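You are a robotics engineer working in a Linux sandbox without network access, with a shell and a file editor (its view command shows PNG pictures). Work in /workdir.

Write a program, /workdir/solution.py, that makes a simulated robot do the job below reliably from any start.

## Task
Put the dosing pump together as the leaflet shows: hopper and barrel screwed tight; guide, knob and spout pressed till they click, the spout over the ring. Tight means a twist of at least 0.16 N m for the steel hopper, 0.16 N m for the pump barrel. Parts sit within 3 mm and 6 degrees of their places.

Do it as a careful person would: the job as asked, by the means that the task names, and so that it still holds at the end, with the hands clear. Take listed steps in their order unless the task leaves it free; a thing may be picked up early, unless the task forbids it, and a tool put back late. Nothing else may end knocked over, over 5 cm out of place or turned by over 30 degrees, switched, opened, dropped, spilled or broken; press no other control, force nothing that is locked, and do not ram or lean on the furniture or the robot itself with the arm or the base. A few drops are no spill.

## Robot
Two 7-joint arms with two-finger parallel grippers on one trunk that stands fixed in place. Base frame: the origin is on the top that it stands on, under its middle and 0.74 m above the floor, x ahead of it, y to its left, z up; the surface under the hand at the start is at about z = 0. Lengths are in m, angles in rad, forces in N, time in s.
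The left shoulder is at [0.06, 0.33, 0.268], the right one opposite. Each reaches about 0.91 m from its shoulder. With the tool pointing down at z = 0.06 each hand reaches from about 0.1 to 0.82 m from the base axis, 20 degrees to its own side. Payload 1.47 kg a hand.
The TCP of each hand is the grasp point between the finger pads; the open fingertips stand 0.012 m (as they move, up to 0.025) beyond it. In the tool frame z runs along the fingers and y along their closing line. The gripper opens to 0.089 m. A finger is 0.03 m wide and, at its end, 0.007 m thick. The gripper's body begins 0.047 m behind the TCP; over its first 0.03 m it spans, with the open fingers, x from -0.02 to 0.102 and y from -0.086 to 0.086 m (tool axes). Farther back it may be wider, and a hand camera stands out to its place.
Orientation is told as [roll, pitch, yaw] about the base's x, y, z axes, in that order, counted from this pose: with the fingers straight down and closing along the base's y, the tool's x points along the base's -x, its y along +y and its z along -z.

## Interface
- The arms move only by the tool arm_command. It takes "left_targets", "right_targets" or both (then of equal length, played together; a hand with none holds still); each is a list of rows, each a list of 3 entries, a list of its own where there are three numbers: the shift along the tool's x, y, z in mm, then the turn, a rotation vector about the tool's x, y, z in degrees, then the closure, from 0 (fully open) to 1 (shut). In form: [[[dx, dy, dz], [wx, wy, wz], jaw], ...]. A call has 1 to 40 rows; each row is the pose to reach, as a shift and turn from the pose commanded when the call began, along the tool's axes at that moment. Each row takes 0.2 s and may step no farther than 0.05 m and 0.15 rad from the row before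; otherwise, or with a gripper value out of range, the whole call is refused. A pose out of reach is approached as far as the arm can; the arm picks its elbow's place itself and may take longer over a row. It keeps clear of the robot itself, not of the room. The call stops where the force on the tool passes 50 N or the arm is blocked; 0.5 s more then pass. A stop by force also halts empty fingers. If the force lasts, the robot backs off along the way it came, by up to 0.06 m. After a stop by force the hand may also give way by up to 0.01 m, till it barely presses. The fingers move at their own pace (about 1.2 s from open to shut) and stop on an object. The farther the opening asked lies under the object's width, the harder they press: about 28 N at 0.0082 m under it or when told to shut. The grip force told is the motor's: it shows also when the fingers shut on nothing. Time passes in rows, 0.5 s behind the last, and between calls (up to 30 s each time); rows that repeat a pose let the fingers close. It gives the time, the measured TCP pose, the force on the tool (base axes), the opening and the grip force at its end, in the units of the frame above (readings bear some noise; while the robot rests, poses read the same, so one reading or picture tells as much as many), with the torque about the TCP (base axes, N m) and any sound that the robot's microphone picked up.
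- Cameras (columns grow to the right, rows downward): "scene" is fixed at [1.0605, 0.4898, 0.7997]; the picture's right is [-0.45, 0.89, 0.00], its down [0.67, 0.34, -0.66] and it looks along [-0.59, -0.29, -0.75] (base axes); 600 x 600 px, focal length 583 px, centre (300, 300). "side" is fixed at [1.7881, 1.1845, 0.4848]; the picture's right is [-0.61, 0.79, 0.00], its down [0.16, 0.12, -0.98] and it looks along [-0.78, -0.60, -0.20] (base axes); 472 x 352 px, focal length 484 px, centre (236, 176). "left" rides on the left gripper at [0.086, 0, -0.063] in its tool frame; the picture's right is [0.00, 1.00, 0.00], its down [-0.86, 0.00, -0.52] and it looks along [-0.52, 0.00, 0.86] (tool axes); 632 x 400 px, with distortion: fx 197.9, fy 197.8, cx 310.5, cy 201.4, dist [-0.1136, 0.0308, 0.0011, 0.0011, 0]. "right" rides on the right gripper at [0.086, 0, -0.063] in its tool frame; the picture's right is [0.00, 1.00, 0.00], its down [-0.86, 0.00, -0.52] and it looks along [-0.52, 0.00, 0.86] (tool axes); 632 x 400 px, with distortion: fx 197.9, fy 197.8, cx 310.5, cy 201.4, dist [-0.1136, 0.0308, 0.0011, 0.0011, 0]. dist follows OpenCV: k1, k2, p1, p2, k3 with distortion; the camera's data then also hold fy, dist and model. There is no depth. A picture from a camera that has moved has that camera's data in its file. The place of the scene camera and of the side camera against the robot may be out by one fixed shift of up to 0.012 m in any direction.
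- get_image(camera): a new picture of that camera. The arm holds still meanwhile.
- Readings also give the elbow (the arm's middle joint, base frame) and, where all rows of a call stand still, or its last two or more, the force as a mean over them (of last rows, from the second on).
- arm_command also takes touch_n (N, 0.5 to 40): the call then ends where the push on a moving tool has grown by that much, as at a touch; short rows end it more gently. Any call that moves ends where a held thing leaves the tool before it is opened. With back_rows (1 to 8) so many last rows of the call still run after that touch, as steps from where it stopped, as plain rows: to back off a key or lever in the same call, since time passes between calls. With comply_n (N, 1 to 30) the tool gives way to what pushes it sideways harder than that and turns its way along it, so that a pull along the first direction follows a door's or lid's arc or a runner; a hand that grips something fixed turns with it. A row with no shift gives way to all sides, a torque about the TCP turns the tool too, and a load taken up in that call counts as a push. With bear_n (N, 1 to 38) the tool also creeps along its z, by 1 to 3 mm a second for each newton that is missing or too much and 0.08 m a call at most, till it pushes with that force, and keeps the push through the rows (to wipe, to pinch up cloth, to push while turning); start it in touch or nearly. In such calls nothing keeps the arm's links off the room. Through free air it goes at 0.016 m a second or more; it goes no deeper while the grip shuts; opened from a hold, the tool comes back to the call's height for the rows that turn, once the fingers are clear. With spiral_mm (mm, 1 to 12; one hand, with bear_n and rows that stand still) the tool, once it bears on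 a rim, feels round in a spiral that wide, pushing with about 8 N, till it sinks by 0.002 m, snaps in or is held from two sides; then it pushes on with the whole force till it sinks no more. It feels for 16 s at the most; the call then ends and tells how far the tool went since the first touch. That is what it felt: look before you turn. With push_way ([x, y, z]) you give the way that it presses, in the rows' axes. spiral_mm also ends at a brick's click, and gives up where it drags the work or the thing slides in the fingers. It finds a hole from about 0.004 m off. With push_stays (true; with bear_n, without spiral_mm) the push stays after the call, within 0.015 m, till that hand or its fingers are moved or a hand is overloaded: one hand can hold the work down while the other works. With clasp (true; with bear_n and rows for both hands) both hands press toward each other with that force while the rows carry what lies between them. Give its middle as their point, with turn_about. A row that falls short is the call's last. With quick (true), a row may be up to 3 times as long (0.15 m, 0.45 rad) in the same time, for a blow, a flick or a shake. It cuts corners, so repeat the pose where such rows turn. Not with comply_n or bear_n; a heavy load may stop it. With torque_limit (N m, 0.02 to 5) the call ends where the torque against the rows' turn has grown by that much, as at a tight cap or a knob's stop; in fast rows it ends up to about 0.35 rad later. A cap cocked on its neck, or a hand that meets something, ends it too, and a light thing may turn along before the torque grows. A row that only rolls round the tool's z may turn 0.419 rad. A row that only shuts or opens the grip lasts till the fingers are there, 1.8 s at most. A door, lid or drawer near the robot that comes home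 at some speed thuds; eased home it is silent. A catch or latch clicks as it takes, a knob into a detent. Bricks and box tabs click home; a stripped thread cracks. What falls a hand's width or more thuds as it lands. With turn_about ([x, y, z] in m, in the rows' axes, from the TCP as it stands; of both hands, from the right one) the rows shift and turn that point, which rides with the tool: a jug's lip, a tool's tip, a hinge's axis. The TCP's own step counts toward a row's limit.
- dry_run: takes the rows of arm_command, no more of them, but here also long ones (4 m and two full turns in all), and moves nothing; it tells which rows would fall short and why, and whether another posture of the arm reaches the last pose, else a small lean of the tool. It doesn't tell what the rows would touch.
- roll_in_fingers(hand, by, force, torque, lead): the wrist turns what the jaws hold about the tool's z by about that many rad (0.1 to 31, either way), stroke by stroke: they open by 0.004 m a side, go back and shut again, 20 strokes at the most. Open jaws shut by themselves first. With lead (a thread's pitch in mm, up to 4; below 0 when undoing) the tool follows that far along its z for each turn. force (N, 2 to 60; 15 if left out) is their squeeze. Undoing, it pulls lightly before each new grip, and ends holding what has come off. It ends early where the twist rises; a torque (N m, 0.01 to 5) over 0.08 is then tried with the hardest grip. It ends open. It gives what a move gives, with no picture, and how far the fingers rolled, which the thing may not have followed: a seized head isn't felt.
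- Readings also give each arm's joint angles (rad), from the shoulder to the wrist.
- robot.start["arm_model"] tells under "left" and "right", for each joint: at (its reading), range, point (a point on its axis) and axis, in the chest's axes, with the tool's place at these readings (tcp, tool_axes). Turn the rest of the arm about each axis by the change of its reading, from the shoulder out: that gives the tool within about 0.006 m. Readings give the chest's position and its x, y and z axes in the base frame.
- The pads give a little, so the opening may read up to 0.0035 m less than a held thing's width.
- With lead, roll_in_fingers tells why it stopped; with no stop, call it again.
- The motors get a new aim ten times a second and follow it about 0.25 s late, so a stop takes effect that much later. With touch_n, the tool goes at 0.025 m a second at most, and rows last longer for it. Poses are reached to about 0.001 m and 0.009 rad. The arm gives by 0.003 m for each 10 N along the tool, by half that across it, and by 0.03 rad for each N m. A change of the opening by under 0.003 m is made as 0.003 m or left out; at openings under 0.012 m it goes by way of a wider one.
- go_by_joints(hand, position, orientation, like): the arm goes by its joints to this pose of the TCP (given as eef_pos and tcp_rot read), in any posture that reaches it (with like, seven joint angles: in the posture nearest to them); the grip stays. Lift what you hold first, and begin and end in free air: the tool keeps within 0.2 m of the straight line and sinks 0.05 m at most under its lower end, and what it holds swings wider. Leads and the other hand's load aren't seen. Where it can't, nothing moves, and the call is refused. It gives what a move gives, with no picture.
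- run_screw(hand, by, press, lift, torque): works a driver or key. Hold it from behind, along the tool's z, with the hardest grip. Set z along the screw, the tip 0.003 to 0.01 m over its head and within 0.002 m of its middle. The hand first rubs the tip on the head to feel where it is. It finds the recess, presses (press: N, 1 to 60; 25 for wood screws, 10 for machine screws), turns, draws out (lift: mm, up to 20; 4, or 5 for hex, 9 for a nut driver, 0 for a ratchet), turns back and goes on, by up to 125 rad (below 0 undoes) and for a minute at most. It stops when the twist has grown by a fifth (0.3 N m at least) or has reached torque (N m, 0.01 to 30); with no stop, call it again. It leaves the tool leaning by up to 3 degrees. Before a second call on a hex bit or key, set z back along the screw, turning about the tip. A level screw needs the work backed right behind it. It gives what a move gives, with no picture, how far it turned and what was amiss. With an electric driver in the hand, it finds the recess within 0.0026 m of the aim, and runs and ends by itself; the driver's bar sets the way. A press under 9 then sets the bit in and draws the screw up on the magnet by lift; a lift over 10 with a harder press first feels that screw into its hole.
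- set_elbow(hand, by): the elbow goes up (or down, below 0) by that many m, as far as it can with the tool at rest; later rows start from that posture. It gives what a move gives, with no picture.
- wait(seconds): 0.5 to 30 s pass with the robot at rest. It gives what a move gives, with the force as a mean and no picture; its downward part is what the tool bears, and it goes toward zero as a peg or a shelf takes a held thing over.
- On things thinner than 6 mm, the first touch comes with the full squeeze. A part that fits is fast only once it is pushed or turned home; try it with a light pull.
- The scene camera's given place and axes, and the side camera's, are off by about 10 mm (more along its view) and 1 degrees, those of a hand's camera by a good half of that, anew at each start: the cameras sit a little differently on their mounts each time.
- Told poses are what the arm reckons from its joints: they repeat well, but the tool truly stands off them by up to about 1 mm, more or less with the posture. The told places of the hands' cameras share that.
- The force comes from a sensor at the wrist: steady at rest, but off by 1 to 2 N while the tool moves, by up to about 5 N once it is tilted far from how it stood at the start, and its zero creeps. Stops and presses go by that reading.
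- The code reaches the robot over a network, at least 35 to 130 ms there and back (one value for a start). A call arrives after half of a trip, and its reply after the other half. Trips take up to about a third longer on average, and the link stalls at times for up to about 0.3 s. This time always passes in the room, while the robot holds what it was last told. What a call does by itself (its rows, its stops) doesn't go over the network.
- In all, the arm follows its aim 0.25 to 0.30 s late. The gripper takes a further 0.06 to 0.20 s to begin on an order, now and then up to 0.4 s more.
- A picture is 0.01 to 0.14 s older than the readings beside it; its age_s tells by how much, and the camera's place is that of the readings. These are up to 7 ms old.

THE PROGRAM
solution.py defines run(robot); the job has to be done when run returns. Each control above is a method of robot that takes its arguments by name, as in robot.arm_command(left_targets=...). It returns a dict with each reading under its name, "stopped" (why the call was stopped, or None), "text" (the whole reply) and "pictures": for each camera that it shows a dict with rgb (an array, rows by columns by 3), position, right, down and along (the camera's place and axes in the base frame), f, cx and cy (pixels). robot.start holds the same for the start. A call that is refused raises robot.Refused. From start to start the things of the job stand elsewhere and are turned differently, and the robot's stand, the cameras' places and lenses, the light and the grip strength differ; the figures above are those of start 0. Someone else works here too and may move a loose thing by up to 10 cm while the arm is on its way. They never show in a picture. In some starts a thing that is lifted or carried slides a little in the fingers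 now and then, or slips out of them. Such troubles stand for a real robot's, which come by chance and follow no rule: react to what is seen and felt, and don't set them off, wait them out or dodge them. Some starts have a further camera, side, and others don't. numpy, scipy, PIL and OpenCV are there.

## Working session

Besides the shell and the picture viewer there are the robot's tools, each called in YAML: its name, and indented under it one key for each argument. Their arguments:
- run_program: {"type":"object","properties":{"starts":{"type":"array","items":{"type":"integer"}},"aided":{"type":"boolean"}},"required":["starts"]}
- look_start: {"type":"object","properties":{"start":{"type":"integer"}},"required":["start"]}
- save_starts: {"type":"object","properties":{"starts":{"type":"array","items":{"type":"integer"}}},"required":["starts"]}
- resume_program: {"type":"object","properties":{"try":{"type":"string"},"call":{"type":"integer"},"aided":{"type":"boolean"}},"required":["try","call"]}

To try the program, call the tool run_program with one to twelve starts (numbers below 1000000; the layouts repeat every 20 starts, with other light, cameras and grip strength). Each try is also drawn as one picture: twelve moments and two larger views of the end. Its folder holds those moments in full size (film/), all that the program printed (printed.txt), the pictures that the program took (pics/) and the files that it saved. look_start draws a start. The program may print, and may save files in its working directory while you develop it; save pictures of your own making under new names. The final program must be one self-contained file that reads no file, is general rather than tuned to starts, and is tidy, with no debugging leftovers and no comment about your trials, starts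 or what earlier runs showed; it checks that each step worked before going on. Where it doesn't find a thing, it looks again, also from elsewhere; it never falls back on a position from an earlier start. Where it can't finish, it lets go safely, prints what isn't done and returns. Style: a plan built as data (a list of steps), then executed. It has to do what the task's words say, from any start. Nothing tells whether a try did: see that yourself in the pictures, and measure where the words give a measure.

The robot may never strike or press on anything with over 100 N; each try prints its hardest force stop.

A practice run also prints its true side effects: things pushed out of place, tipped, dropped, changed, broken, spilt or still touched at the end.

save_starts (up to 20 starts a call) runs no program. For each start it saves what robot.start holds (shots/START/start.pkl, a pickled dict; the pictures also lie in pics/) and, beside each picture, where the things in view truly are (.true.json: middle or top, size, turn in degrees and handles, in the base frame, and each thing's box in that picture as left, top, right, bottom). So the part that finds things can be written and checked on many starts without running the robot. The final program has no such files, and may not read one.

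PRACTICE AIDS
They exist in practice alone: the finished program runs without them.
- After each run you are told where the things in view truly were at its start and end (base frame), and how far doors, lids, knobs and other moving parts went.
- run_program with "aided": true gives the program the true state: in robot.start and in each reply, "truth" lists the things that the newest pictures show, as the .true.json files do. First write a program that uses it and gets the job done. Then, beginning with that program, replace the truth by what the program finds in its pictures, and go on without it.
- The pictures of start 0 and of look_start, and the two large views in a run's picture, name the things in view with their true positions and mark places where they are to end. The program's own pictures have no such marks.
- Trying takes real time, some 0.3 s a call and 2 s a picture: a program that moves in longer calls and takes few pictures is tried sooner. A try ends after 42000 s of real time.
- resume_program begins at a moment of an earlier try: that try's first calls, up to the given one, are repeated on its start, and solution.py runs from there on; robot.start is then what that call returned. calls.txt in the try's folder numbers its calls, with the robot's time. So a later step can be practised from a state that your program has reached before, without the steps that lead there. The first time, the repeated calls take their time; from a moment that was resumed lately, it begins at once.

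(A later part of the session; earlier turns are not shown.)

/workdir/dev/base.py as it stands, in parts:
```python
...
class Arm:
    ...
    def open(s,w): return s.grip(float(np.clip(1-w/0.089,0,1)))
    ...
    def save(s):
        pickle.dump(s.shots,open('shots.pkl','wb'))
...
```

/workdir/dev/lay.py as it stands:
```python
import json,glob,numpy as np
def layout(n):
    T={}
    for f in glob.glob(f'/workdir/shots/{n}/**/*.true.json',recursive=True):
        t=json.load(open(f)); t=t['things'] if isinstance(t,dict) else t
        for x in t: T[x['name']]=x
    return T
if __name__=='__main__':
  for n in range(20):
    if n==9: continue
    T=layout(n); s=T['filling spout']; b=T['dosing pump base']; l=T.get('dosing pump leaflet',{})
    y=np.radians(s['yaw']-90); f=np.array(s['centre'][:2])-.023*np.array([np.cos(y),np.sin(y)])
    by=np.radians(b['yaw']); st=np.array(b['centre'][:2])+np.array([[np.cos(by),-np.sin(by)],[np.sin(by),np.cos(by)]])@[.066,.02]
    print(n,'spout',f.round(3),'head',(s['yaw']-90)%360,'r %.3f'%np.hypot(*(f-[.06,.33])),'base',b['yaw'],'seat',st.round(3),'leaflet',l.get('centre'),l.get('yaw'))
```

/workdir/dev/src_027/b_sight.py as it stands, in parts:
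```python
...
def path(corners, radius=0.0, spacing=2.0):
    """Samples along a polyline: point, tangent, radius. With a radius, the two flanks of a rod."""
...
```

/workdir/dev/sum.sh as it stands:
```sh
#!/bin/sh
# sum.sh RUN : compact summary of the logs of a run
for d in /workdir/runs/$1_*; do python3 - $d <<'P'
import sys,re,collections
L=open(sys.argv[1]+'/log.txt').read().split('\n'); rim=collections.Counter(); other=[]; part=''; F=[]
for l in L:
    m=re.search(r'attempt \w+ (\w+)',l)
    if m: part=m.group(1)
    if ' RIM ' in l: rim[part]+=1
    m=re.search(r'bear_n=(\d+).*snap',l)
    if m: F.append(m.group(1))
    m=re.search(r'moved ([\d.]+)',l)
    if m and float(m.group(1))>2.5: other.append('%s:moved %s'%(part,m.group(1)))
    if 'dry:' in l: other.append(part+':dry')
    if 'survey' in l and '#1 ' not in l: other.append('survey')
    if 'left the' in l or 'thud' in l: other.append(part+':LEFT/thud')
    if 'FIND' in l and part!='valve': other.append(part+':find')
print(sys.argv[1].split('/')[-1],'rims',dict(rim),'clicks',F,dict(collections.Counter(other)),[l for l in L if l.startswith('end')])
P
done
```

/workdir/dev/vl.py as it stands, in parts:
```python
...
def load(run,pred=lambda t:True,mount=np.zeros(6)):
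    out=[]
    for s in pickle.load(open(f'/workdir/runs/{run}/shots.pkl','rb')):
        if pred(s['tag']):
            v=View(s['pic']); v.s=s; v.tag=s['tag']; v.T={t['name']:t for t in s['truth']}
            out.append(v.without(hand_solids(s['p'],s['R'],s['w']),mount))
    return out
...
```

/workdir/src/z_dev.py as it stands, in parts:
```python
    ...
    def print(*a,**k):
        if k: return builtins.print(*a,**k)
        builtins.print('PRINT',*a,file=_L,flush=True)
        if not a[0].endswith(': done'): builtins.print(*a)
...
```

run_program:
  starts: [25,32,33,36,37,38,39]
  aided: true

```text
start 25: the program ran to its end; ended at 633 s after 362 calls; force stops 0; side effects: none; picture: runs/029_start25/film.png
truly, at the start (base frame, m): dosing pump base middle [0.503, 0.235, 0.045], turned -111.0 degrees; inlet valve middle [0.738, 0.29, 0.018], turned -179.0 degrees; pump piston middle [0.329, 0.157, 0.056], turned -177.0 degrees; hopper lid middle [0.818, 0.277, 0.018], turned -179.0 degrees; steel hopper middle [0.815, 0.172, 0.053], turned -179.0 degrees; pump barrel middle [0.249, 0.153, 0.042], turned -177.0 degrees; rod guide middle [0.328, 0.222, 0.012], turned -177.0 degrees; piston knob middle [0.325, 0.289, 0.016], turned -177.0 degrees; filling spout middle [0.248, 0.281, 0.052], turned -177.0 degrees; dosing pump leaflet middle [0.473, -0.084, 0.133], turned 178.0 degrees; washed pump tray middle [0.286, 0.215, 0.02], turned -177.0 degrees
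truly, at the end (base frame, m): dosing pump base middle [0.503, 0.235, 0.045], turned -111.0 degrees; inlet valve middle [0.545, 0.285, 0.092], turned -176.0 degrees; pump piston middle [0.52, 0.22, 0.13], turned 105.0 degrees; hopper lid middle [0.545, 0.286, 0.183], turned 180.0 degrees; steel hopper middle [0.544, 0.286, 0.127], turned -163.0 degrees; pump barrel middle [0.519, 0.22, 0.116], turned 124.0 degrees; rod guide middle [0.519, 0.22, 0.152], turned 116.0 degrees; piston knob middle [0.52, 0.22, 0.186], turned 81.0 degrees; filling spout middle [0.477, 0.174, 0.091], turned -110.0 degrees; washed pump tray middle [0.286, 0.215, 0.02], turned -177.0 degrees; dosing pump leaflet middle [0.473, -0.084, 0.133], turned 178.0 degrees; washed hopper tray middle [0.784, 0.226, 0.006], turned -179.0 degrees

start 32: the program ran to its end; ended at 728 s after 440 calls; force stops 0; side effects: none; picture: runs/029_start32/film.png
truly, at the start (base frame, m): dosing pump base middle [0.492, 0.211, 0.045], turned -53.0 degrees; inlet valve middle [0.724, 0.326, 0.018], turned 180.0 degrees; pump piston middle [0.325, 0.17, 0.056], turned 180.0 degrees; hopper lid middle [0.804, 0.31, 0.018], turned 180.0 degrees; steel hopper middle [0.798, 0.205, 0.053], turned 180.0 degrees; pump barrel middle [0.245, 0.17, 0.042], turned 180.0 degrees; rod guide middle [0.327, 0.235, 0.012], turned 180.0 degrees; piston knob middle [0.327, 0.302, 0.016], turned 180.0 degrees; filling spout middle [0.25, 0.298, 0.052], turned 180.0 degrees; dosing pump leaflet middle [0.591, -0.095, 0.133], turned -169.0 degrees; washed pump tray middle [0.285, 0.23, 0.02], turned 180.0 degrees
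truly, at the end (base frame, m): dosing pump base middle [0.492, 0.211, 0.045], turned -53.0 degrees; inlet valve middle [0.471, 0.273, 0.092], turned 172.0 degrees; pump piston middle [0.513, 0.217, 0.13], turned 158.0 degrees; hopper lid middle [0.471, 0.273, 0.183], turned 173.0 degrees; steel hopper middle [0.471, 0.273, 0.127], turned -169.0 degrees; pump barrel middle [0.513, 0.217, 0.116], turned 175.0 degrees; rod guide middle [0.513, 0.217, 0.152], turned -180.0 degrees; piston knob middle [0.513, 0.217, 0.186], turned 114.0 degrees; filling spout middle [0.529, 0.157, 0.091], turned -55.0 degrees; dosing pump leaflet middle [0.591, -0.095, 0.133], turned -169.0 degrees; washed pump tray middle [0.285, 0.23, 0.02], turned -180.0 degrees; washed hopper tray middle [0.768, 0.26, 0.006], turned 180.0 degrees

start 33: the program ran to its end; ended at 649 s after 388 calls; force stops 0; side effects: none; picture: runs/029_start33/film.png
truly, at the start (base frame, m): dosing pump base middle [0.526, 0.221, 0.045], turned -22.0 degrees; inlet valve middle [0.756, 0.319, 0.018], turned 179.0 degrees; pump piston middle [0.342, 0.169, 0.056], turned -177.0 degrees; hopper lid middle [0.835, 0.303, 0.018], turned 179.0 degrees; steel hopper middle [0.828, 0.198, 0.053], turned 179.0 degrees; pump barrel middle [0.262, 0.165, 0.042], turned -177.0 degrees; rod guide middle [0.34, 0.234, 0.012], turned -177.0 degrees; piston knob middle [0.337, 0.301, 0.016], turned -177.0 degrees; filling spout middle [0.26, 0.293, 0.052], turned -177.0 degrees; washed pump tray middle [0.299, 0.227, 0.02], turned -177.0 degrees; dosing pump leaflet middle [0.643, -0.037, 0.133], turned 168.0 degrees
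truly, at the end (base frame, m): dosing pump base middle [0.526, 0.221, 0.045], turned -22.0 degrees; inlet valve middle [0.476, 0.263, 0.092], turned 170.0 degrees; pump piston middle [0.541, 0.236, 0.13], turned -169.0 degrees; hopper lid middle [0.476, 0.262, 0.183], turned 172.0 degrees; steel hopper middle [0.476, 0.263, 0.127], turned -176.0 degrees; pump barrel middle [0.541, 0.236, 0.116], turned -153.0 degrees; rod guide middle [0.541, 0.236, 0.152], turned -158.0 degrees; piston knob middle [0.541, 0.236, 0.186], turned 144.0 degrees; filling spout middle [0.585, 0.194, 0.091], turned -24.0 degrees; dosing pump leaflet middle [0.643, -0.037, 0.133], turned 168.0 degrees; washed hopper tray middle [0.799, 0.253, 0.006], turned 179.0 degrees; washed pump tray middle [0.298, 0.227, 0.02], turned -177.0 degrees
inlet valve: the pump base is not where it was

start 36: the program ran to its end; ended at 642 s after 353 calls; force stops 0; side effects: none; picture: runs/029_start36/film.png
truly, at the start (base frame, m): dosing pump base middle [0.556, 0.172, 0.045], turned 86.0 degrees; inlet valve middle [0.722, 0.334, 0.018], turned -175.0 degrees; pump piston middle [0.325, 0.17, 0.056], turned 180.0 degrees; hopper lid middle [0.803, 0.325, 0.018], turned -175.0 degrees; steel hopper middle [0.806, 0.22, 0.053], turned -175.0 degrees; pump barrel middle [0.245, 0.17, 0.042], turned 180.0 degrees; rod guide middle [0.327, 0.235, 0.012], turned 180.0 degrees; piston knob middle [0.327, 0.302, 0.016], turned 180.0 degrees; filling spout middle [0.25, 0.298, 0.052], turned 180.0 degrees; dosing pump leaflet middle [0.446, -0.068, 0.133], turned -173.0 degrees; washed pump tray middle [0.285, 0.23, 0.02], turned 180.0 degrees
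truly, at the end (base frame, m): dosing pump base middle [0.556, 0.172, 0.045], turned 86.0 degrees; inlet valve middle [0.532, 0.111, 0.092], turned 164.0 degrees; pump piston middle [0.537, 0.181, 0.13], turned -62.0 degrees; hopper lid middle [0.532, 0.111, 0.183], turned 160.0 degrees; steel hopper middle [0.532, 0.111, 0.127], turned 176.0 degrees; pump barrel middle [0.537, 0.181, 0.116], turned -45.0 degrees; rod guide middle [0.537, 0.181, 0.152], turned -41.0 degrees; piston knob middle [0.537, 0.181, 0.186], turned -88.0 degrees; filling spout middle [0.563, 0.237, 0.091], turned 86.0 degrees; washed pump tray middle [0.285, 0.23, 0.02], turned 180.0 degrees; dosing pump leaflet middle [0.446, -0.068, 0.133], turned -173.0 degrees; washed hopper tray middle [0.772, 0.273, 0.006], turned -175.0 degrees

start 37: the program ran to its end; ended at 246 s after 138 calls; force stops 0; side effects: none; picture: runs/029_start37/film.png
truly, at the start (base frame, m): dosing pump base middle [0.528, 0.245, 0.045], turned 87.0 degrees; inlet valve middle [0.695, 0.303, 0.018], turned -155.0 degrees; pump piston middle [0.325, 0.17, 0.056], turned 180.0 degrees; hopper lid middle [0.774, 0.324, 0.018], turned -155.0 degrees; steel hopper middle [0.814, 0.227, 0.053], turned -155.0 degrees; pump barrel middle [0.245, 0.17, 0.042], turned 180.0 degrees; rod guide middle [0.327, 0.235, 0.012], turned 180.0 degrees; piston knob middle [0.327, 0.302, 0.016], turned 180.0 degrees; filling spout middle [0.25, 0.298, 0.052], turned 180.0 degrees; dosing pump leaflet middle [0.526, -0.082, 0.133], turned 177.0 degrees; washed pump tray middle [0.285, 0.23, 0.02], turned 180.0 degrees
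truly, at the end (base frame, m): dosing pump base middle [0.528, 0.245, 0.045], turned 87.0 degrees; inlet valve middle [0.734, 0.223, 0.012], turned -152.0 degrees; pump piston middle [0.325, 0.17, 0.056], turned 180.0 degrees; hopper lid middle [0.774, 0.324, 0.018], turned -155.0 degrees; steel hopper middle [0.814, 0.227, 0.053], turned -155.0 degrees; pump barrel middle [0.245, 0.17, 0.042], turned 180.0 degrees; rod guide middle [0.327, 0.235, 0.012], turned 180.0 degrees; piston knob middle [0.327, 0.302, 0.016], turned 180.0 degrees; filling spout middle [0.25, 0.298, 0.052], turned 180.0 degrees; washed pump tray middle [0.285, 0.23, 0.02], turned 180.0 degrees; dosing pump leaflet middle [0.526, -0.082, 0.133], turned 177.0 degrees
inlet valve: the inlet valve is not where it was
inlet valve: the inlet valve is nowhere to be seen
inlet valve: the inlet valve is not where it was
inlet valve: the inlet valve is not where it was
inlet valve: the inlet valve is not where it was
Not done: inlet valve, steel hopper, hopper lid, pump barrel, pump piston, rod guide, piston knob, filling spout (the inlet valve is not where it was)

start 38: the program ran to its end; ended at 647 s after 383 calls; force stops 0; side effects: none; picture: runs/029_start38/film.png
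truly, at the start (base frame, m): dosing pump base middle [0.48, 0.183, 0.045], turned 91.0 degrees; inlet valve middle [0.674, 0.301, 0.018], turned -172.0 degrees; pump piston middle [0.325, 0.17, 0.056], turned 180.0 degrees; hopper lid middle [0.755, 0.297, 0.018], turned -172.0 degrees; steel hopper middle [0.764, 0.192, 0.053], turned -172.0 degrees; pump barrel middle [0.245, 0.17, 0.042], turned 180.0 degrees; rod guide middle [0.327, 0.235, 0.012], turned 180.0 degrees; piston knob middle [0.327, 0.302, 0.016], turned 180.0 degrees; filling spout middle [0.25, 0.298, 0.052], turned 180.0 degrees; dosing pump leaflet middle [0.461, -0.098, 0.133], turned 166.0 degrees; washed pump tray middle [0.285, 0.23, 0.02], turned 180.0 degrees
truly, at the end (base frame, m): dosing pump base middle [0.479, 0.183, 0.045], turned 92.0 degrees; inlet valve middle [0.461, 0.12, 0.092], turned 164.0 degrees; pump piston middle [0.459, 0.191, 0.13], turned -33.0 degrees; hopper lid middle [0.461, 0.12, 0.183], turned 164.0 degrees; steel hopper middle [0.461, 0.12, 0.127], turned 179.0 degrees; pump barrel middle [0.459, 0.19, 0.116], turned -36.0 degrees; rod guide middle [0.459, 0.19, 0.152], turned -40.0 degrees; piston knob middle [0.459, 0.191, 0.186], turned -94.0 degrees; filling spout middle [0.48, 0.249, 0.091], turned 92.0 degrees; washed pump tray middle [0.285, 0.23, 0.02], turned -180.0 degrees; dosing pump leaflet middle [0.461, -0.098, 0.133], turned 166.0 degrees; washed hopper tray middle [0.727, 0.243, 0.006], turned -172.0 degrees

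start 39: the program ran to its end; ended at 607 s after 362 calls; force stops 0; side effects: none; picture: runs/029_start39/film.png
truly, at the start (base frame, m): dosing pump base middle [0.537, 0.191, 0.045], turned 67.0 degrees; inlet valve middle [0.697, 0.301, 0.018], turned -168.0 degrees; pump piston middle [0.325, 0.17, 0.056], turned 180.0 degrees; hopper lid middle [0.779, 0.302, 0.018], turned -168.0 degrees; steel hopper middle [0.795, 0.198, 0.053], turned -168.0 degrees; pump barrel middle [0.245, 0.17, 0.042], turned 180.0 degrees; rod guide middle [0.327, 0.235, 0.012], turned 180.0 degrees; piston knob middle [0.327, 0.302, 0.016], turned 180.0 degrees; filling spout middle [0.25, 0.298, 0.052], turned 180.0 degrees; dosing pump leaflet middle [0.541, -0.104, 0.133], turned 163.0 degrees; washed pump tray middle [0.285, 0.23, 0.02], turned 180.0 degrees
truly, at the end (base frame, m): dosing pump base middle [0.536, 0.191, 0.045], turned 67.0 degrees; inlet valve middle [0.494, 0.141, 0.092], turned 169.0 degrees; pump piston middle [0.521, 0.206, 0.13], turned -83.0 degrees; hopper lid middle [0.494, 0.142, 0.183], turned 171.0 degrees; steel hopper middle [0.494, 0.142, 0.127], turned -173.0 degrees; pump barrel middle [0.521, 0.207, 0.116], turned -63.0 degrees; rod guide middle [0.521, 0.207, 0.152], turned -59.0 degrees; piston knob middle [0.521, 0.206, 0.186], turned -108.0 degrees; filling spout middle [0.565, 0.251, 0.091], turned 67.0 degrees; washed pump tray middle [0.285, 0.23, 0.02], turned 180.0 degrees; washed hopper tray middle [0.755, 0.246, 0.006], turned -168.0 degrees; dosing pump leaflet middle [0.541, -0.104, 0.133], turned 163.0 degrees
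```

```bash
cd /workdir; sh dev/sum.sh 029; sed -n 31,110p runs/029_start37/log.txt | grep -v 'follow 9' | cut -c1-200; ls runs/029_start37/pics | grep png | tr '\n' ' '
```

```text
029_start25 rims {} clicks ['25', '25', '18'] {} ['end calls 362 t 632.5 cpu 87']
029_start32 rims {'valve': 3, 'guide': 1, 'spout': 16} clicks ['18', '25', '18'] {} ['end calls 440 t 727.6 cpu 90']
029_start33 rims {'hopper': 1} clicks ['18', '31', '25'] {'survey': 1, 'hopper:find': 1, 'piston:find': 1} ['end calls 388 t 649.4 cpu 109']
029_start36 rims {'guide': 1} clicks ['18', '25', '18'] {} ['end calls 353 t 642.1 cpu 88']
029_start37 rims {} clicks [] {'valve:moved 41.5': 1, 'valve:moved 41.8': 1, 'survey': 4, 'valve:moved 13.0': 1, 'valve:moved 5.0': 1, 'valve:moved 10.5': 1, 'valve:moved 85.0': 1, 'valve:moved 80.9': 1, 'valve:moved 11.2': 1} ['end calls 138 t 246.0 cpu 96']
029_start38 rims {'valve': 1, 'guide': 2, 'knob': 1, 'spout': 2} clicks ['25', '31', '18'] {} ['end calls 383 t 647.3 cpu 92']
029_start39 rims {} clicks ['31', '38', '25'] {'hopper:find': 1, 'piston:find': 1} ['end calls 362 t 607.3 cpu 92']
    grip tilt 0.0 None swivel 0.00
     follow 1 [694.5, 303.6, 4.0] y0.0 share 0.60
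    spot inlet valve pic 10 moved 0.3 TRUE [695.0, 303.0] y-155.0 t0 z[4.0, 32.0]
     follow 1 [692.8, 302.8, 4.0] y0.0 share 0.05
     FIND [712.3, 266.1, 4.0] y-0.0 share 0.55
    spot inlet valve pic 11 moved 41.5 TRUE [718.0, 255.0] y-157.0 t0 z[4.0, 32.0]
    grip tilt 0.0 None swivel 0.60
     follow 1 [710.7, 266.9, 4.0] y0.0 share 0.02
     FIND [731.3, 228.9, 4.0] y-0.0 share 0.41
    spot inlet valve pic 12 moved 41.8 TRUE [734.0, 223.0] y-152.0 t97 z[1.0, 24.0]
    grip tilt 0.0 None swivel -2.60
     follow 1 [732.4, 230.5, 4.0] y-0.0 share 0.19
     FIND [728.0, 213.8, 4.0] y-0.0 share 0.24
PRINT inlet valve: the inlet valve is not where it was
#31 recover 
#32 attempt inlet valve
#32 survey 
     FIND [252.1, 157.2, 4.0] y-0.0 share 0.30
PRINT inlet valve: the inlet valve is nowhere to be seen
#50 recover 
#51 attempt inlet valve
#51 survey 
     FIND [334.4, 168.3, 4.0] y0.0 share 0.34
    grip tilt 0.0 None swivel 0.20
     follow 1 [333.5, 168.6, 4.0] y0.1 share 0.30
     FIND [321.8, 165.3, 4.0] y-0.0 share 0.58
    spot inlet valve pic 32 moved 13.0 TRUE [734.0, 223.0] y-152.0 t97 z[1.0, 24.0]
    grip tilt 0.0 None swivel -1.60
     follow 1 [320.0, 166.8, 4.0] y-0.4 share 0.35
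     FIND [327.9, 161.6, 4.0] y-0.2 share 0.39
    spot inlet valve pic 33 moved 2.3 TRUE [734.0, 223.0] y-152.0 t97 z[1.0, 24.0]
     follow 1 [320.4, 167.8, 4.0] y-0.4 share 0.30
     FIND [361.6, 258.5, 4.0] y0.0 share 0.25
PRINT inlet valve: the inlet valve is not where it was
#79 recover 
#80 attempt inlet valve
#80 survey 
     FIND [330.3, 170.5, 4.0] y-0.0 share 0.36
    grip tilt 0.0 None swivel 0.60
     follow 1 [327.6, 166.3, 4.0] y-0.0 share 0.60
    spot inlet valve pic 44 moved 5.0 TRUE [734.0, 223.0] y-152.0 t97 z[1.0, 24.0]
     follow 1 [326.8, 166.8, 4.0] y-0.0 share 0.26
     FIND [272.3, 180.4, 4.0] y0.0 share 0.29
PRINT inlet valve: the inlet valve is not where it was
#103 recover 
#104 attempt inlet valve
#104 survey 
     FIND [334.4, 169.0, 4.0] y0.0 share 0.37
000_left.png 000_right.png 000_scene.png 000_side.png 004_left.png 006_left.png 009_left.png 011_left.png 013_left.png 016_left.png 018_left.png 021_left.png 023_left.png 027_left.png 030_left.png 033_left.png 038_left.png 042_left.png 044_left.png 046_left.png 049_left.png 051_left.png 054_left.png 056_left.png 059_left.png 061_left.png 067_left.png 069_left.png 071_left.png 074_left.png 076_left.png 078_left.png 081_left.png 083_left.png 085_left.png 089_left.png 094_left.png 096_left.png 099_left.png 102_left.png 104_left.png 106_left.png 108_left.png 111_left.png 113_left.png 115_left.png 117_left.png 121_left.png 123_left.png 127_left.png 129_left.png 131_left.png 133_left.png 135_left.png 138_left.png 140_left.png 142_left.png 144_left.png 148_left.png 150_left.png 153_left.png 158_left.png 160_left.png 
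```

```bash
cd /workdir; sed -n 31,75p runs/029_start33/log.txt | grep -v 'follow 9' | cut -c1-200; echo; for d in runs/029_*; do echo $d; grep -A1 '(foot' $d/log.txt | grep -v '^--' | paste - - | awk '{f=$2; gsub(/\)/,"",f); z=$(NF-1); gsub(/[z\[,]/,"",z); printf "%.1f(true %.1f)/%s  ", $4, z-f, $6}'; echo; done
```

```text
    grip tilt 0.0 None swivel 0.00
     follow 1 [754.9, 318.8, 4.0] y-0.0 share 0.45
    spot inlet valve pic 10 moved 0.6 TRUE [756.0, 319.0] y179.0 t0 z[4.0, 32.0]
     follow 1 [756.3, 318.9, 4.0] y-0.0 share 0.40
     FIND [756.3, 318.9, 4.0] y0.0 share 0.40
     follow 2 [755.1, 318.8, 4.0] y-0.0 share 0.41
    spot inlet valve pic 11 moved 0.2 TRUE [756.0, 319.0] y179.0 t0 z[4.0, 32.0]
#24 take 
   #30 t73 touch_=6 p [755.5, 318.3, 38.4] rot [0.0, 0.0, 3.13] F [-0.5, -0.2, 0.5] Tz 0.00 w34.7   
    weight 0.10 TRUE [755.0, 319.0] y179.0 t0 z[33.0, 61.0]
#32 carry 
     (foot 224.3)
     rise -2.8 share 0.08 TRUE [417.0, 271.0] y170.0 t0 z[225.0, 253.0]
     follow 1 [526.0, 220.2, 0.0] y-22.1 share 0.32
     FIND [518.9, 114.1, 0.0] y109.4 share 0.20
PRINT inlet valve: the pump base is not where it was
#35 recover 
#36 attempt inlet valve
#36 carry 
#36 survey 
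     FIND [525.6, 220.3, 0.0] y-22.2 share 0.56
     (foot 224.6)
     rise -0.8 share 0.08 TRUE [417.0, 271.0] y170.0 t0 z[225.0, 253.0]
     follow 1 [526.0, 220.6, 0.0] y-22.2 share 0.35
     FIND [562.4, 167.9, 0.0] y33.9 share 0.17
    spot pump base pic 22 moved 0.5 TRUE [526.0, 221.0] y-22.0 t0 z[0.0, 90.0]
     (foot 107.8)
     rise 0.1 share 0.11 TRUE [478.0, 262.0] y170.0 t0 z[108.0, 136.0]
     follow 1 [525.1, 220.3, 0.0] y-22.1 share 0.49
     follow 2 [525.3, 220.4, 0.0] y-22.2 share 0.40
    spot pump base pic 23 moved 0.8 TRUE [526.0, 221.0] y-22.0 t0 z[0.0, 90.0]
#61 lower 
   #63 t134 touch_=3 p [476.0, 262.2, 119.0] rot [0.0, -0.0, 2.99] F [-0.3, 0.3, 0.2] Tz 0.01 w12.9 foot [475.1, 262.2, 84.3]  
   #64 t135 touch_=3 p [476.3, 262.2, 115.1] rot [0.0, -0.0, 2.99] F [-0.7, -0.1, -0.2] Tz 0.01 w12.9 foot [475.4, 262.2, 80.4] w 5 (left hand): the force on the too 
    DOWN inlet valve [475.4, 262.2, 80.4] seat [475.5, 262.3, 78.0] TRUE [476.0, 263.0] y171.0 t0 z[80.0, 109.0]
#66 inspect 
     follow 1 [526.0, 220.0, 0.0] y-22.3 share 0.48

runs/029_start25
-0.7(true 0.0)/0.11  -0.9(true -0.3)/0.13  -2.9(true -0.2)/0.51  0.3(true -0.4)/0.43  
runs/029_start32
-0.7(true 0.6)/0.09  -0.7(true 0.3)/0.11  -5.2(true -0.1)/0.08  -3.8(true 0.0)/0.59  0.3(true -0.3)/0.45  
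runs/029_start33
-2.8(true 0.7)/0.08  -0.8(true 0.4)/0.08  0.1(true 0.2)/0.11  -0.1(true 0.7)/0.50  -0.2(true 0.2)/0.49  
runs/029_start36
-0.6(true 0.1)/0.12  -0.6(true -0.2)/0.09  -5.8(true 0.0)/0.49  -0.1(true -0.2)/0.39  
runs/029_start37

runs/029_start38
-0.5(true 0.0)/0.09  -0.4(true -0.4)/0.09  -7.3(true -0.5)/0.07  -0.4(true -2.4)/0.50  -0.7(true -2.0)/0.46  
runs/029_start39
-0.5(true 0.6)/0.13  -1.1(true 0.0)/0.13  1.0(true -0.9)/0.44  1.0(true -0.4)/0.38  
```

```bash
cd /workdir; python3 - <<'P'
from PIL import Image
import json
W=Image.new('RGB',(1264,800))
for i,n in enumerate(('027','030','033','038')):
    W.paste(Image.open('runs/029_start37/pics/%s_left.png'%n).convert('RGB'),((i%2)*632,(i//2)*400))
    print(n,json.load(open('runs/029_start37/pics/%s_left.json'%n)))
W.save('view/s37.png')
P
sed -n 20,40p runs/029_start37/calls.txt
```

```text
027 {'position': [0.6944, 0.3044, 0.2127], 'right': [-0.0349, -0.9994, -0.0028], 'down': [-0.8545, 0.0284, 0.5186], 'along': [-0.5182, 0.0205, -0.8551], 'f': 197.9, 'cx': 310.5, 'cy': 201.4, 'fy': 197.8, 'dist': [-0.1136, 0.0308, 0.0011, 0.0011, 0], 'model': 'radial', 'age_s': 0.025}
030 {'position': [0.7807, 0.3, 0.1416], 'right': [-0.0347, -0.9994, -0.0028], 'down': [-0.8551, 0.0282, 0.5177], 'along': [-0.5173, 0.0203, -0.8556], 'f': 197.9, 'cx': 310.5, 'cy': 201.4, 'fy': 197.8, 'dist': [-0.1136, 0.0308, 0.0011, 0.0011, 0], 'model': 'radial', 'age_s': 0.026}
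033 {'position': [0.7119, 0.266, 0.2132], 'right': [0.4797, -0.8774, -0.0007], 'down': [-0.7513, -0.4111, 0.5164], 'along': [-0.4535, -0.2472, -0.8563], 'f': 197.9, 'cx': 310.5, 'cy': 201.4, 'fy': 197.8, 'dist': [-0.1136, 0.0308, 0.0011, 0.0011, 0], 'model': 'radial', 'age_s': 0.043}
038 {'position': [0.651, 0.1961, 0.1814], 'right': [-0.3858, 0.9226, 0.0011], 'down': [0.7905, 0.3299, 0.5159], 'along': [0.4757, 0.1999, -0.8566], 'f': 197.9, 'cx': 310.5, 'cy': 201.4, 'fy': 197.8, 'dist': [-0.1136, 0.0308, 0.0011, 0.0011, 0], 'model': 'radial', 'age_s': 0.03}
20 59.0 s dry_run
21 63.8 s arm_command
22 63.9 s get_image
23 65.6 s arm_command
24 65.6 s get_image
25 66.0 s dry_run
26 69.4 s arm_command
27 69.4 s get_image
28 69.8 s dry_run
29 74.8 s arm_command
30 77.7 s arm_command
31 77.8 s get_image
32 79.2 s arm_command
33 82.8 s arm_command
34 82.9 s get_image
35 85.3 s arm_command
36 85.4 s get_image
37 87.2 s arm_command
38 87.3 s get_image
39 89.1 s arm_command
40 89.2 s get_image
```

View /workdir/view/s37.png

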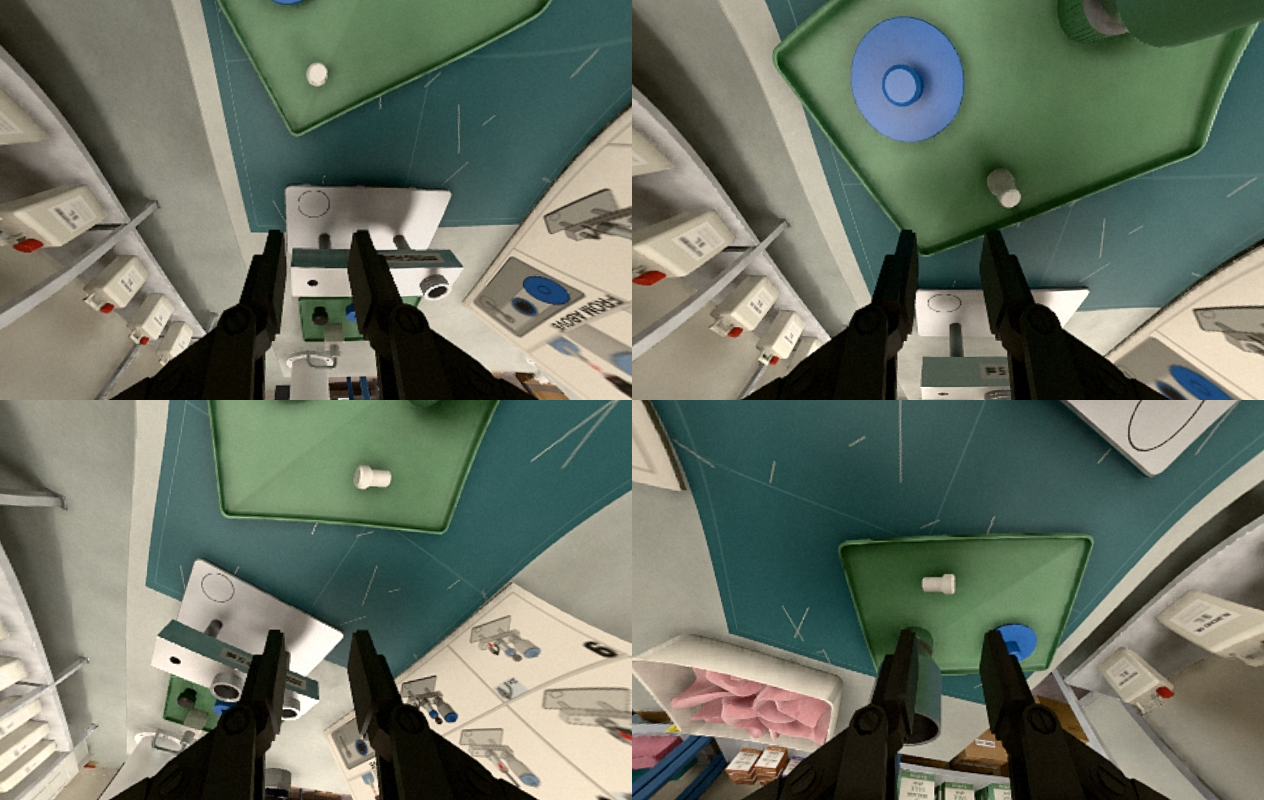

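```bash
cd /workdir
python3 - <<'P'
from PIL import Image
W=Image.new('RGB',(1264,720))
W.paste(Image.open('runs/029_start37/pics/033_left.png').convert('RGB').crop((342,58,402,98)).resize((480,320),Image.BICUBIC),(0,0))
W.paste(Image.open('runs/029_start37/pics/038_left.png').convert('RGB').crop((277,163,337,203)).resize((480,320),Image.BICUBIC),(480,0))
W.paste(Image.open('runs/029_start37/pics/030_left.png').convert('RGB').crop((352,163,392,213)).resize((256,320),Image.BICUBIC),(980,0))
import glob
f=sorted(glob.glob('runs/029_start33/pics/*_left.png')); print(f[12])
W.paste(Image.open(f[12]).convert('RGB'),(0,320))
W.save('view/s37b.png')
P
grep -A100 'attempt filling' runs/029_start32/log.txt | grep -v '^   #' | cut -c1-170 | head -70; grep -A30 '^#.* lower' runs/029_start32/log.txt | head -24| grep -v '^   #' | cut -c1-170
```

```text
runs/029_start33/pics/044_left.png
#326 attempt filling spout
    grip tilt -0.54 -1.7207963267948965 swivel -1.40
     follow 1 [251.2, 275.5, 24.5] y179.5 share 0.59
    spot filling spout pic 51 moved 0.7 TRUE [250.0, 298.0] y180.0 t1 z[24.0, 80.0]
     follow 1 [251.0, 274.9, 24.5] y179.7 share 0.61
     follow 2 [251.1, 275.2, 24.5] y179.7 share 0.60
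    spot filling spout pic 52 moved 0.5 TRUE [250.0, 298.0] y180.0 t1 z[24.0, 80.0]
#331 take 
    weight 0.50 TRUE [250.0, 298.0] y180.0 t1 z[53.0, 109.0]
#336 carry 
     follow 1 [492.9, 211.2, 0.0] y-53.2 share 0.60
    spot pump base pic 53 moved 0.9 TRUE [492.0, 211.0] y-53.0 t0 z[0.0, 90.0]
     follow 1 [492.8, 211.0, 0.0] y-53.4 share 0.53
     follow 2 [492.9, 211.1, 0.0] y-53.3 share 0.57
    spot pump base pic 54 moved 0.2 TRUE [492.0, 211.0] y-53.0 t0 z[0.0, 90.0]
#343 lower 
    RIM filling spout [548.8, 169.9, 77.5] seat [548.4, 170.1, 65.0] TRUE [530.0, 156.0] y-52.0 t4 z[74.0, 133.0]
     follow 1 [493.6, 211.6, 0.0] y-53.4 share 0.45
    spot pump base pic 55 moved 1.1 TRUE [492.0, 211.0] y-53.0 t0 z[0.0, 90.0]
    RIM filling spout [549.2, 170.3, 77.7] seat [549.0, 170.5, 65.0] TRUE [530.0, 156.0] y-52.0 t4 z[74.0, 133.0]
    RIM filling spout [549.7, 171.2, 77.8] seat [549.0, 170.5, 65.0] TRUE [531.0, 157.0] y-52.0 t4 z[74.0, 133.0]
    RIM filling spout [547.6, 169.2, 76.8] seat [549.0, 170.5, 65.0] TRUE [529.0, 155.0] y-52.0 t4 z[74.0, 132.0]
    RIM filling spout [549.1, 171.9, 77.6] seat [549.0, 170.5, 65.0] TRUE [530.0, 157.0] y-52.0 t4 z[74.0, 133.0]
     follow 1 [493.5, 211.9, 0.0] y-53.3 share 0.47
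    spot pump base pic 56 moved 0.4 TRUE [492.0, 211.0] y-53.0 t0 z[0.0, 90.0]
    RIM filling spout [549.7, 170.1, 77.8] seat [548.9, 170.9, 65.0] TRUE [531.0, 156.0] y-52.0 t4 z[74.0, 133.0]
    RIM filling spout [548.7, 171.6, 77.4] seat [548.9, 170.9, 65.0] TRUE [530.0, 157.0] y-52.0 t4 z[74.0, 133.0]
    RIM filling spout [549.3, 170.0, 77.7] seat [548.9, 170.9, 65.0] TRUE [531.0, 156.0] y-52.0 t4 z[74.0, 133.0]
    RIM filling spout [550.4, 171.6, 77.8] seat [548.9, 170.9, 65.0] TRUE [532.0, 158.0] y-52.0 t4 z[74.0, 133.0]
     follow 1 [493.8, 211.7, 0.0] y-53.3 share 0.47
    spot pump base pic 57 moved 0.4 TRUE [492.0, 211.0] y-53.0 t0 z[0.0, 90.0]
    RIM filling spout [547.2, 169.2, 76.3] seat [549.2, 170.8, 65.0] TRUE [528.0, 155.0] y-52.0 t4 z[72.0, 132.0]
    RIM filling spout [550.5, 172.2, 78.0] seat [549.2, 170.8, 65.0] TRUE [532.0, 158.0] y-52.0 t4 z[74.0, 133.0]
    RIM filling spout [550.6, 171.0, 77.7] seat [549.2, 170.8, 65.0] TRUE [532.0, 157.0] y-52.0 t5 z[74.0, 133.0]
    RIM filling spout [546.7, 169.8, 76.2] seat [549.2, 170.8, 65.0] TRUE [528.0, 156.0] y-52.0 t4 z[73.0, 131.0]
     follow 1 [493.1, 211.5, 0.0] y-53.7 share 0.43
    spot pump base pic 58 moved 1.1 TRUE [492.0, 211.0] y-53.0 t0 z[0.0, 90.0]
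    RIM filling spout [548.1, 168.2, 77.7] seat [548.3, 170.2, 65.0] TRUE [529.0, 154.0] y-53.0 t4 z[74.0, 133.0]
    RIM filling spout [549.8, 172.2, 77.8] seat [548.3, 170.2, 65.0] TRUE [531.0, 158.0] y-52.0 t4 z[74.0, 133.0]
    RIM filling spout [550.8, 170.3, 77.8] seat [548.3, 170.2, 65.0] TRUE [532.0, 156.0] y-52.0 t4 z[74.0, 133.0]
    DOWN filling spout [546.4, 169.4, 68.0] seat [548.3, 170.2, 65.0] TRUE [528.0, 155.0] y-52.0 t4 z[64.0, 123.0]
#420 press 
#420 inspect 
     follow 1 [493.1, 211.0, 0.0] y-53.2 share 0.57
    spot pump base pic 59 moved 1.1 TRUE [492.0, 211.0] y-53.0 t0 z[0.0, 90.0]
     swing 5.9 share 0.51 TRUE [530.0, 154.0] y-47.0 t3 z[63.0, 120.0]
#437 inspect 
     follow 1 [493.4, 210.9, 0.0] y-53.2 share 0.60
    spot pump base pic 60 moved 0.3 TRUE [492.0, 211.0] y-53.0 t0 z[0.0, 90.0]
     swing -1.2 share 0.45 TRUE [529.0, 157.0] y-55.0 t0 z[64.0, 118.0]
PRINT filling spout: done
#439 withdraw 
end calls 440 t 727.6 cpu 90
#42 lower 
    RIM inlet valve [472.2, 272.8, 87.1] seat [472.1, 272.5, 78.0] TRUE [472.0, 273.0] y172.0 t0 z[87.0, 116.0]
     (foot 87.1)
     rise -5.2 share 0.08 TRUE [472.0, 273.0] y172.0 t0 z[87.0, 116.0]
     follow 1 [493.2, 210.8, 0.0] y-53.5 share 0.65
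    spot pump base pic 14 moved 0.3 TRUE [492.0, 211.0] y-53.0 t0 z[0.0, 90.0]
    RIM inlet valve [472.3, 273.0, 87.2] seat [472.4, 272.5, 78.0] TRUE [472.0, 273.0] y172.0 t0 z[88.0, 116.0]
    RIM inlet valve [473.4, 272.4, 88.4] seat [472.4, 272.5, 78.0] TRUE [473.0, 272.0] y172.0 t0 z[89.0, 117.0]
    DOWN inlet valve [470.8, 272.2, 80.0] seat [472.4, 272.5, 78.0] TRUE [471.0, 272.0] y172.0 t0 z[81.0, 109.0]
#56 inspect 
     follow 1 [493.0, 210.8, 0.0] y-53.5 share 0.66
    spot pump base pic 15 moved 0.3 TRUE [492.0, 211.0] y-53.0 t0 z[0.0, 90.0]
     rise 3.4 share 0.34 TRUE [471.0, 273.0] y172.0 t0 z[78.0, 106.0]
PRINT inlet valve: done
#57 attempt steel hopper
    grip tilt 0.25 None swivel 0.00
     follow 1 [799.1, 205.5, 4.0] y0.0 share 0.76
    spot steel hopper pic 16 moved 0.7 TRUE [798.0, 205.0] y180.0 t0 z[4.0, 102.0]
     follow 1 [798.6, 205.5, 4.0] y0.0 share 0.75
     follow 2 [798.9, 205.5, 4.0] y0.0 share 0.75
```

View /workdir/view/s37b.png

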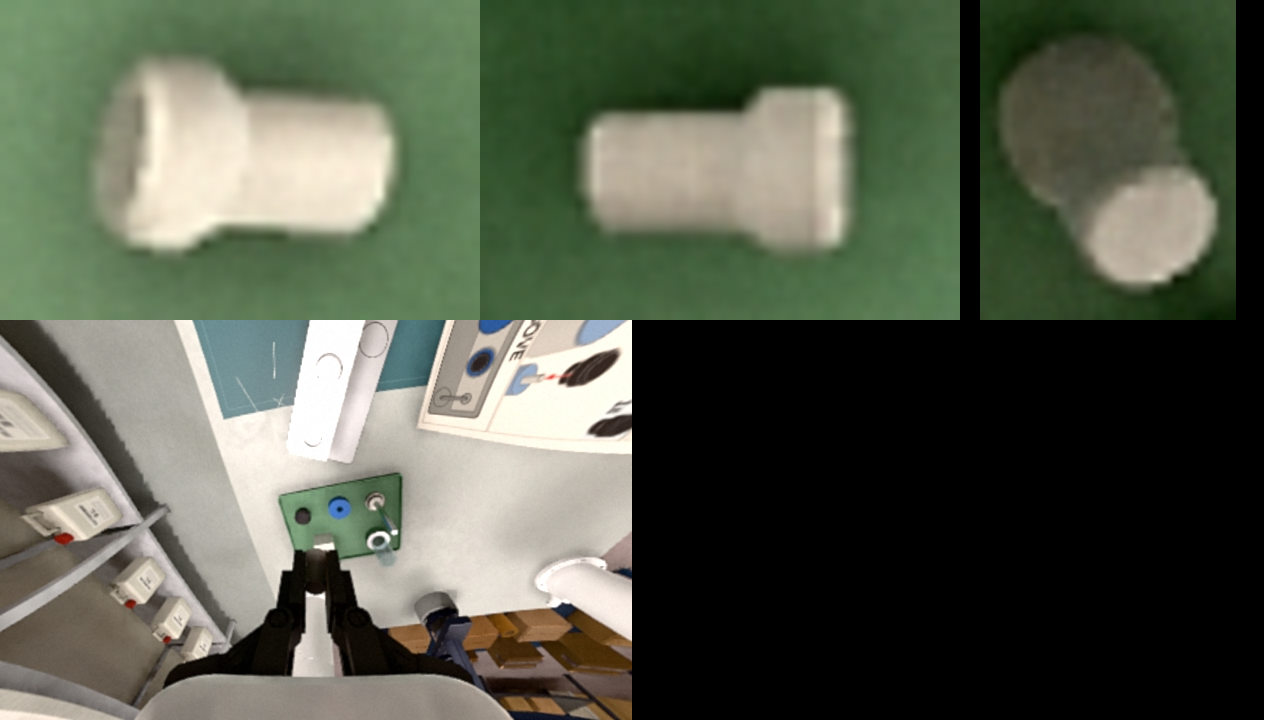

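```bash
cd /workdir; python3 - <<'P'
import sys; sys.path.insert(0,'dev')
from lay import *
for n in range(20):
    if n==9: continue
    T=layout(n); l=T.get('dosing pump leaflet'); t=T.get('washed hopper tray')
    print(n,l and (l['centre'],l['size'],l['yaw'],l['tilt']), t and t['size'])
P
cat dev/vl.py
```

```text
0 None None
1 ([0.525, -0.097, 0.133], [0.42, 0.193, 0.265], 171.0, 0) None
2 ([0.414, -0.06, 0.133], [0.42, 0.193, 0.265], 174.0, 0) None
3 ([0.616, -0.08, 0.133], [0.42, 0.193, 0.265], 170.0, 0) None
4 ([0.45, -0.075, 0.133], [0.42, 0.193, 0.265], -172.0, 0) None
5 ([0.473, -0.084, 0.133], [0.42, 0.193, 0.265], 178.0, 0) None
6 ([0.464, -0.112, 0.133], [0.42, 0.193, 0.265], -176.0, 0) None
7 ([0.4, -0.063, 0.133], [0.42, 0.193, 0.265], 173.0, 0) None
8 ([0.564, -0.095, 0.133], [0.42, 0.193, 0.265], 175.0, 0) [0.17, 0.22, 0.011]
10 ([0.555, -0.049, 0.133], [0.42, 0.193, 0.265], -177.0, 0) None
11 ([0.583, -0.085, 0.133], [0.42, 0.193, 0.265], 176.0, 0) None
12 ([0.591, -0.095, 0.133], [0.42, 0.193, 0.265], -169.0, 0) None
13 ([0.643, -0.037, 0.133], [0.42, 0.193, 0.265], 168.0, 0) None
14 ([0.456, -0.073, 0.133], [0.42, 0.193, 0.265], -178.0, 0) None
15 ([0.46, -0.045, 0.133], [0.42, 0.193, 0.265], -170.0, 0) None
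16 ([0.446, -0.068, 0.133], [0.42, 0.193, 0.265], -173.0, 0) None
17 ([0.526, -0.082, 0.133], [0.42, 0.193, 0.265], 177.0, 0) None
18 ([0.461, -0.098, 0.133], [0.42, 0.193, 0.265], 166.0, 0) None
19 ([0.541, -0.104, 0.133], [0.42, 0.193, 0.265], 163.0, 0) None
import pickle,glob,sys,time,os
exec(''.join(open(f'/workdir/src/{n}.py').read() for n in ('a_head','c_arm','b_sight','b_zeyes')),globals())
np.set_printoptions(precision=2,suppress=True,linewidth=190)
def hand_solids(p,R,w):
    tip,h=fingertip(w),w/2
    links=([(h,tip),(h+.007,tip),(h+.012,tip-.03),(h,tip-.035)],[(h,tip-.03),(h+.013,tip-.025),(h+.038,tip-.04),(h+.045,tip-.06),(.07,-.05),(h,-.05)],[(0,-.04),(.09,-.04),(0,-.06),(.09,-.06)])
    return [p+np.array([(x,side*y,z) for y,z in link for x in (-.015,.015)])@R.T for link in links for side in (-1,1)]
def load(run,pred=lambda t:True,mount=np.zeros(6)):
    out=[]
    for s in pickle.load(open(f'/workdir/runs/{run}/shots.pkl','rb')):
        if pred(s['tag']):
            v=View(s['pic']); v.s=s; v.tag=s['tag']; v.T={t['name']:t for t in s['truth']}
            out.append(v.without(hand_solids(s['p'],s['R'],s['w']),mount))
    return out
def true(t):
    c=np.array(t['centre']); y=np.radians(t['yaw'])
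    if t['name']=='filling spout': c=c-0.023*level(y-PI/2); return standing(at_height(c,t['foot_top_z'][0]+.0005),y)
    return standing(at_height(c,t['foot_top_z'][0]),y)
def alltruth(V):
    T={}
    for v in V: T.update(v.T)
    T['base']=T['dosing pump base']; return T
def draw(v,items,mount,k=4,box=None):
    im=cv2.resize(v.rgb,None,fx=k,fy=k,interpolation=cv2.INTER_CUBIC)[...,::-1].copy()
    m=cv2.resize(v.clear,None,fx=k,fy=k,interpolation=cv2.INTER_NEAREST)==0; im[m]=im[m]//2+np.array([0,0,60],np.uint8)
    P=[]
    for shape,place in items:
        _,px,n=v.outline(shape,place,mount); P+=list(px)
        for p in px: cv2.circle(im,(int(((p.real+.5)*k-.5)*16),int(((p.imag+.5)*k-.5)*16)),10,(0,0,255),-1,cv2.LINE_AA,4)
    if box:
        c=np.mean(P); x=int(np.clip(c.real*k-box/2,0,im.shape[1]-box)); y=int(np.clip(c.imag*k-box/2,0,im.shape[0]-box)); im=im[y:y+box,x:x+box]
    return im[::-1,::-1]
def sheet(ims,cols,out='/workdir/view/c.png'):
    h,w=ims[0].shape[:2]; rows=-(-len(ims)//cols); W=np.zeros((rows*h,cols*w,3),np.uint8)
    for i,im in enumerate(ims): W[i//cols*h:i//cols*h+im.shape[0],i%cols*w:i%cols*w+im.shape[1]]=im
    cv2.imwrite(out,W)
RUNS=[f.split('/')[-2] for f in sorted(glob.glob('/workdir/runs/01[3-9]*/shots.pkl'))]
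```

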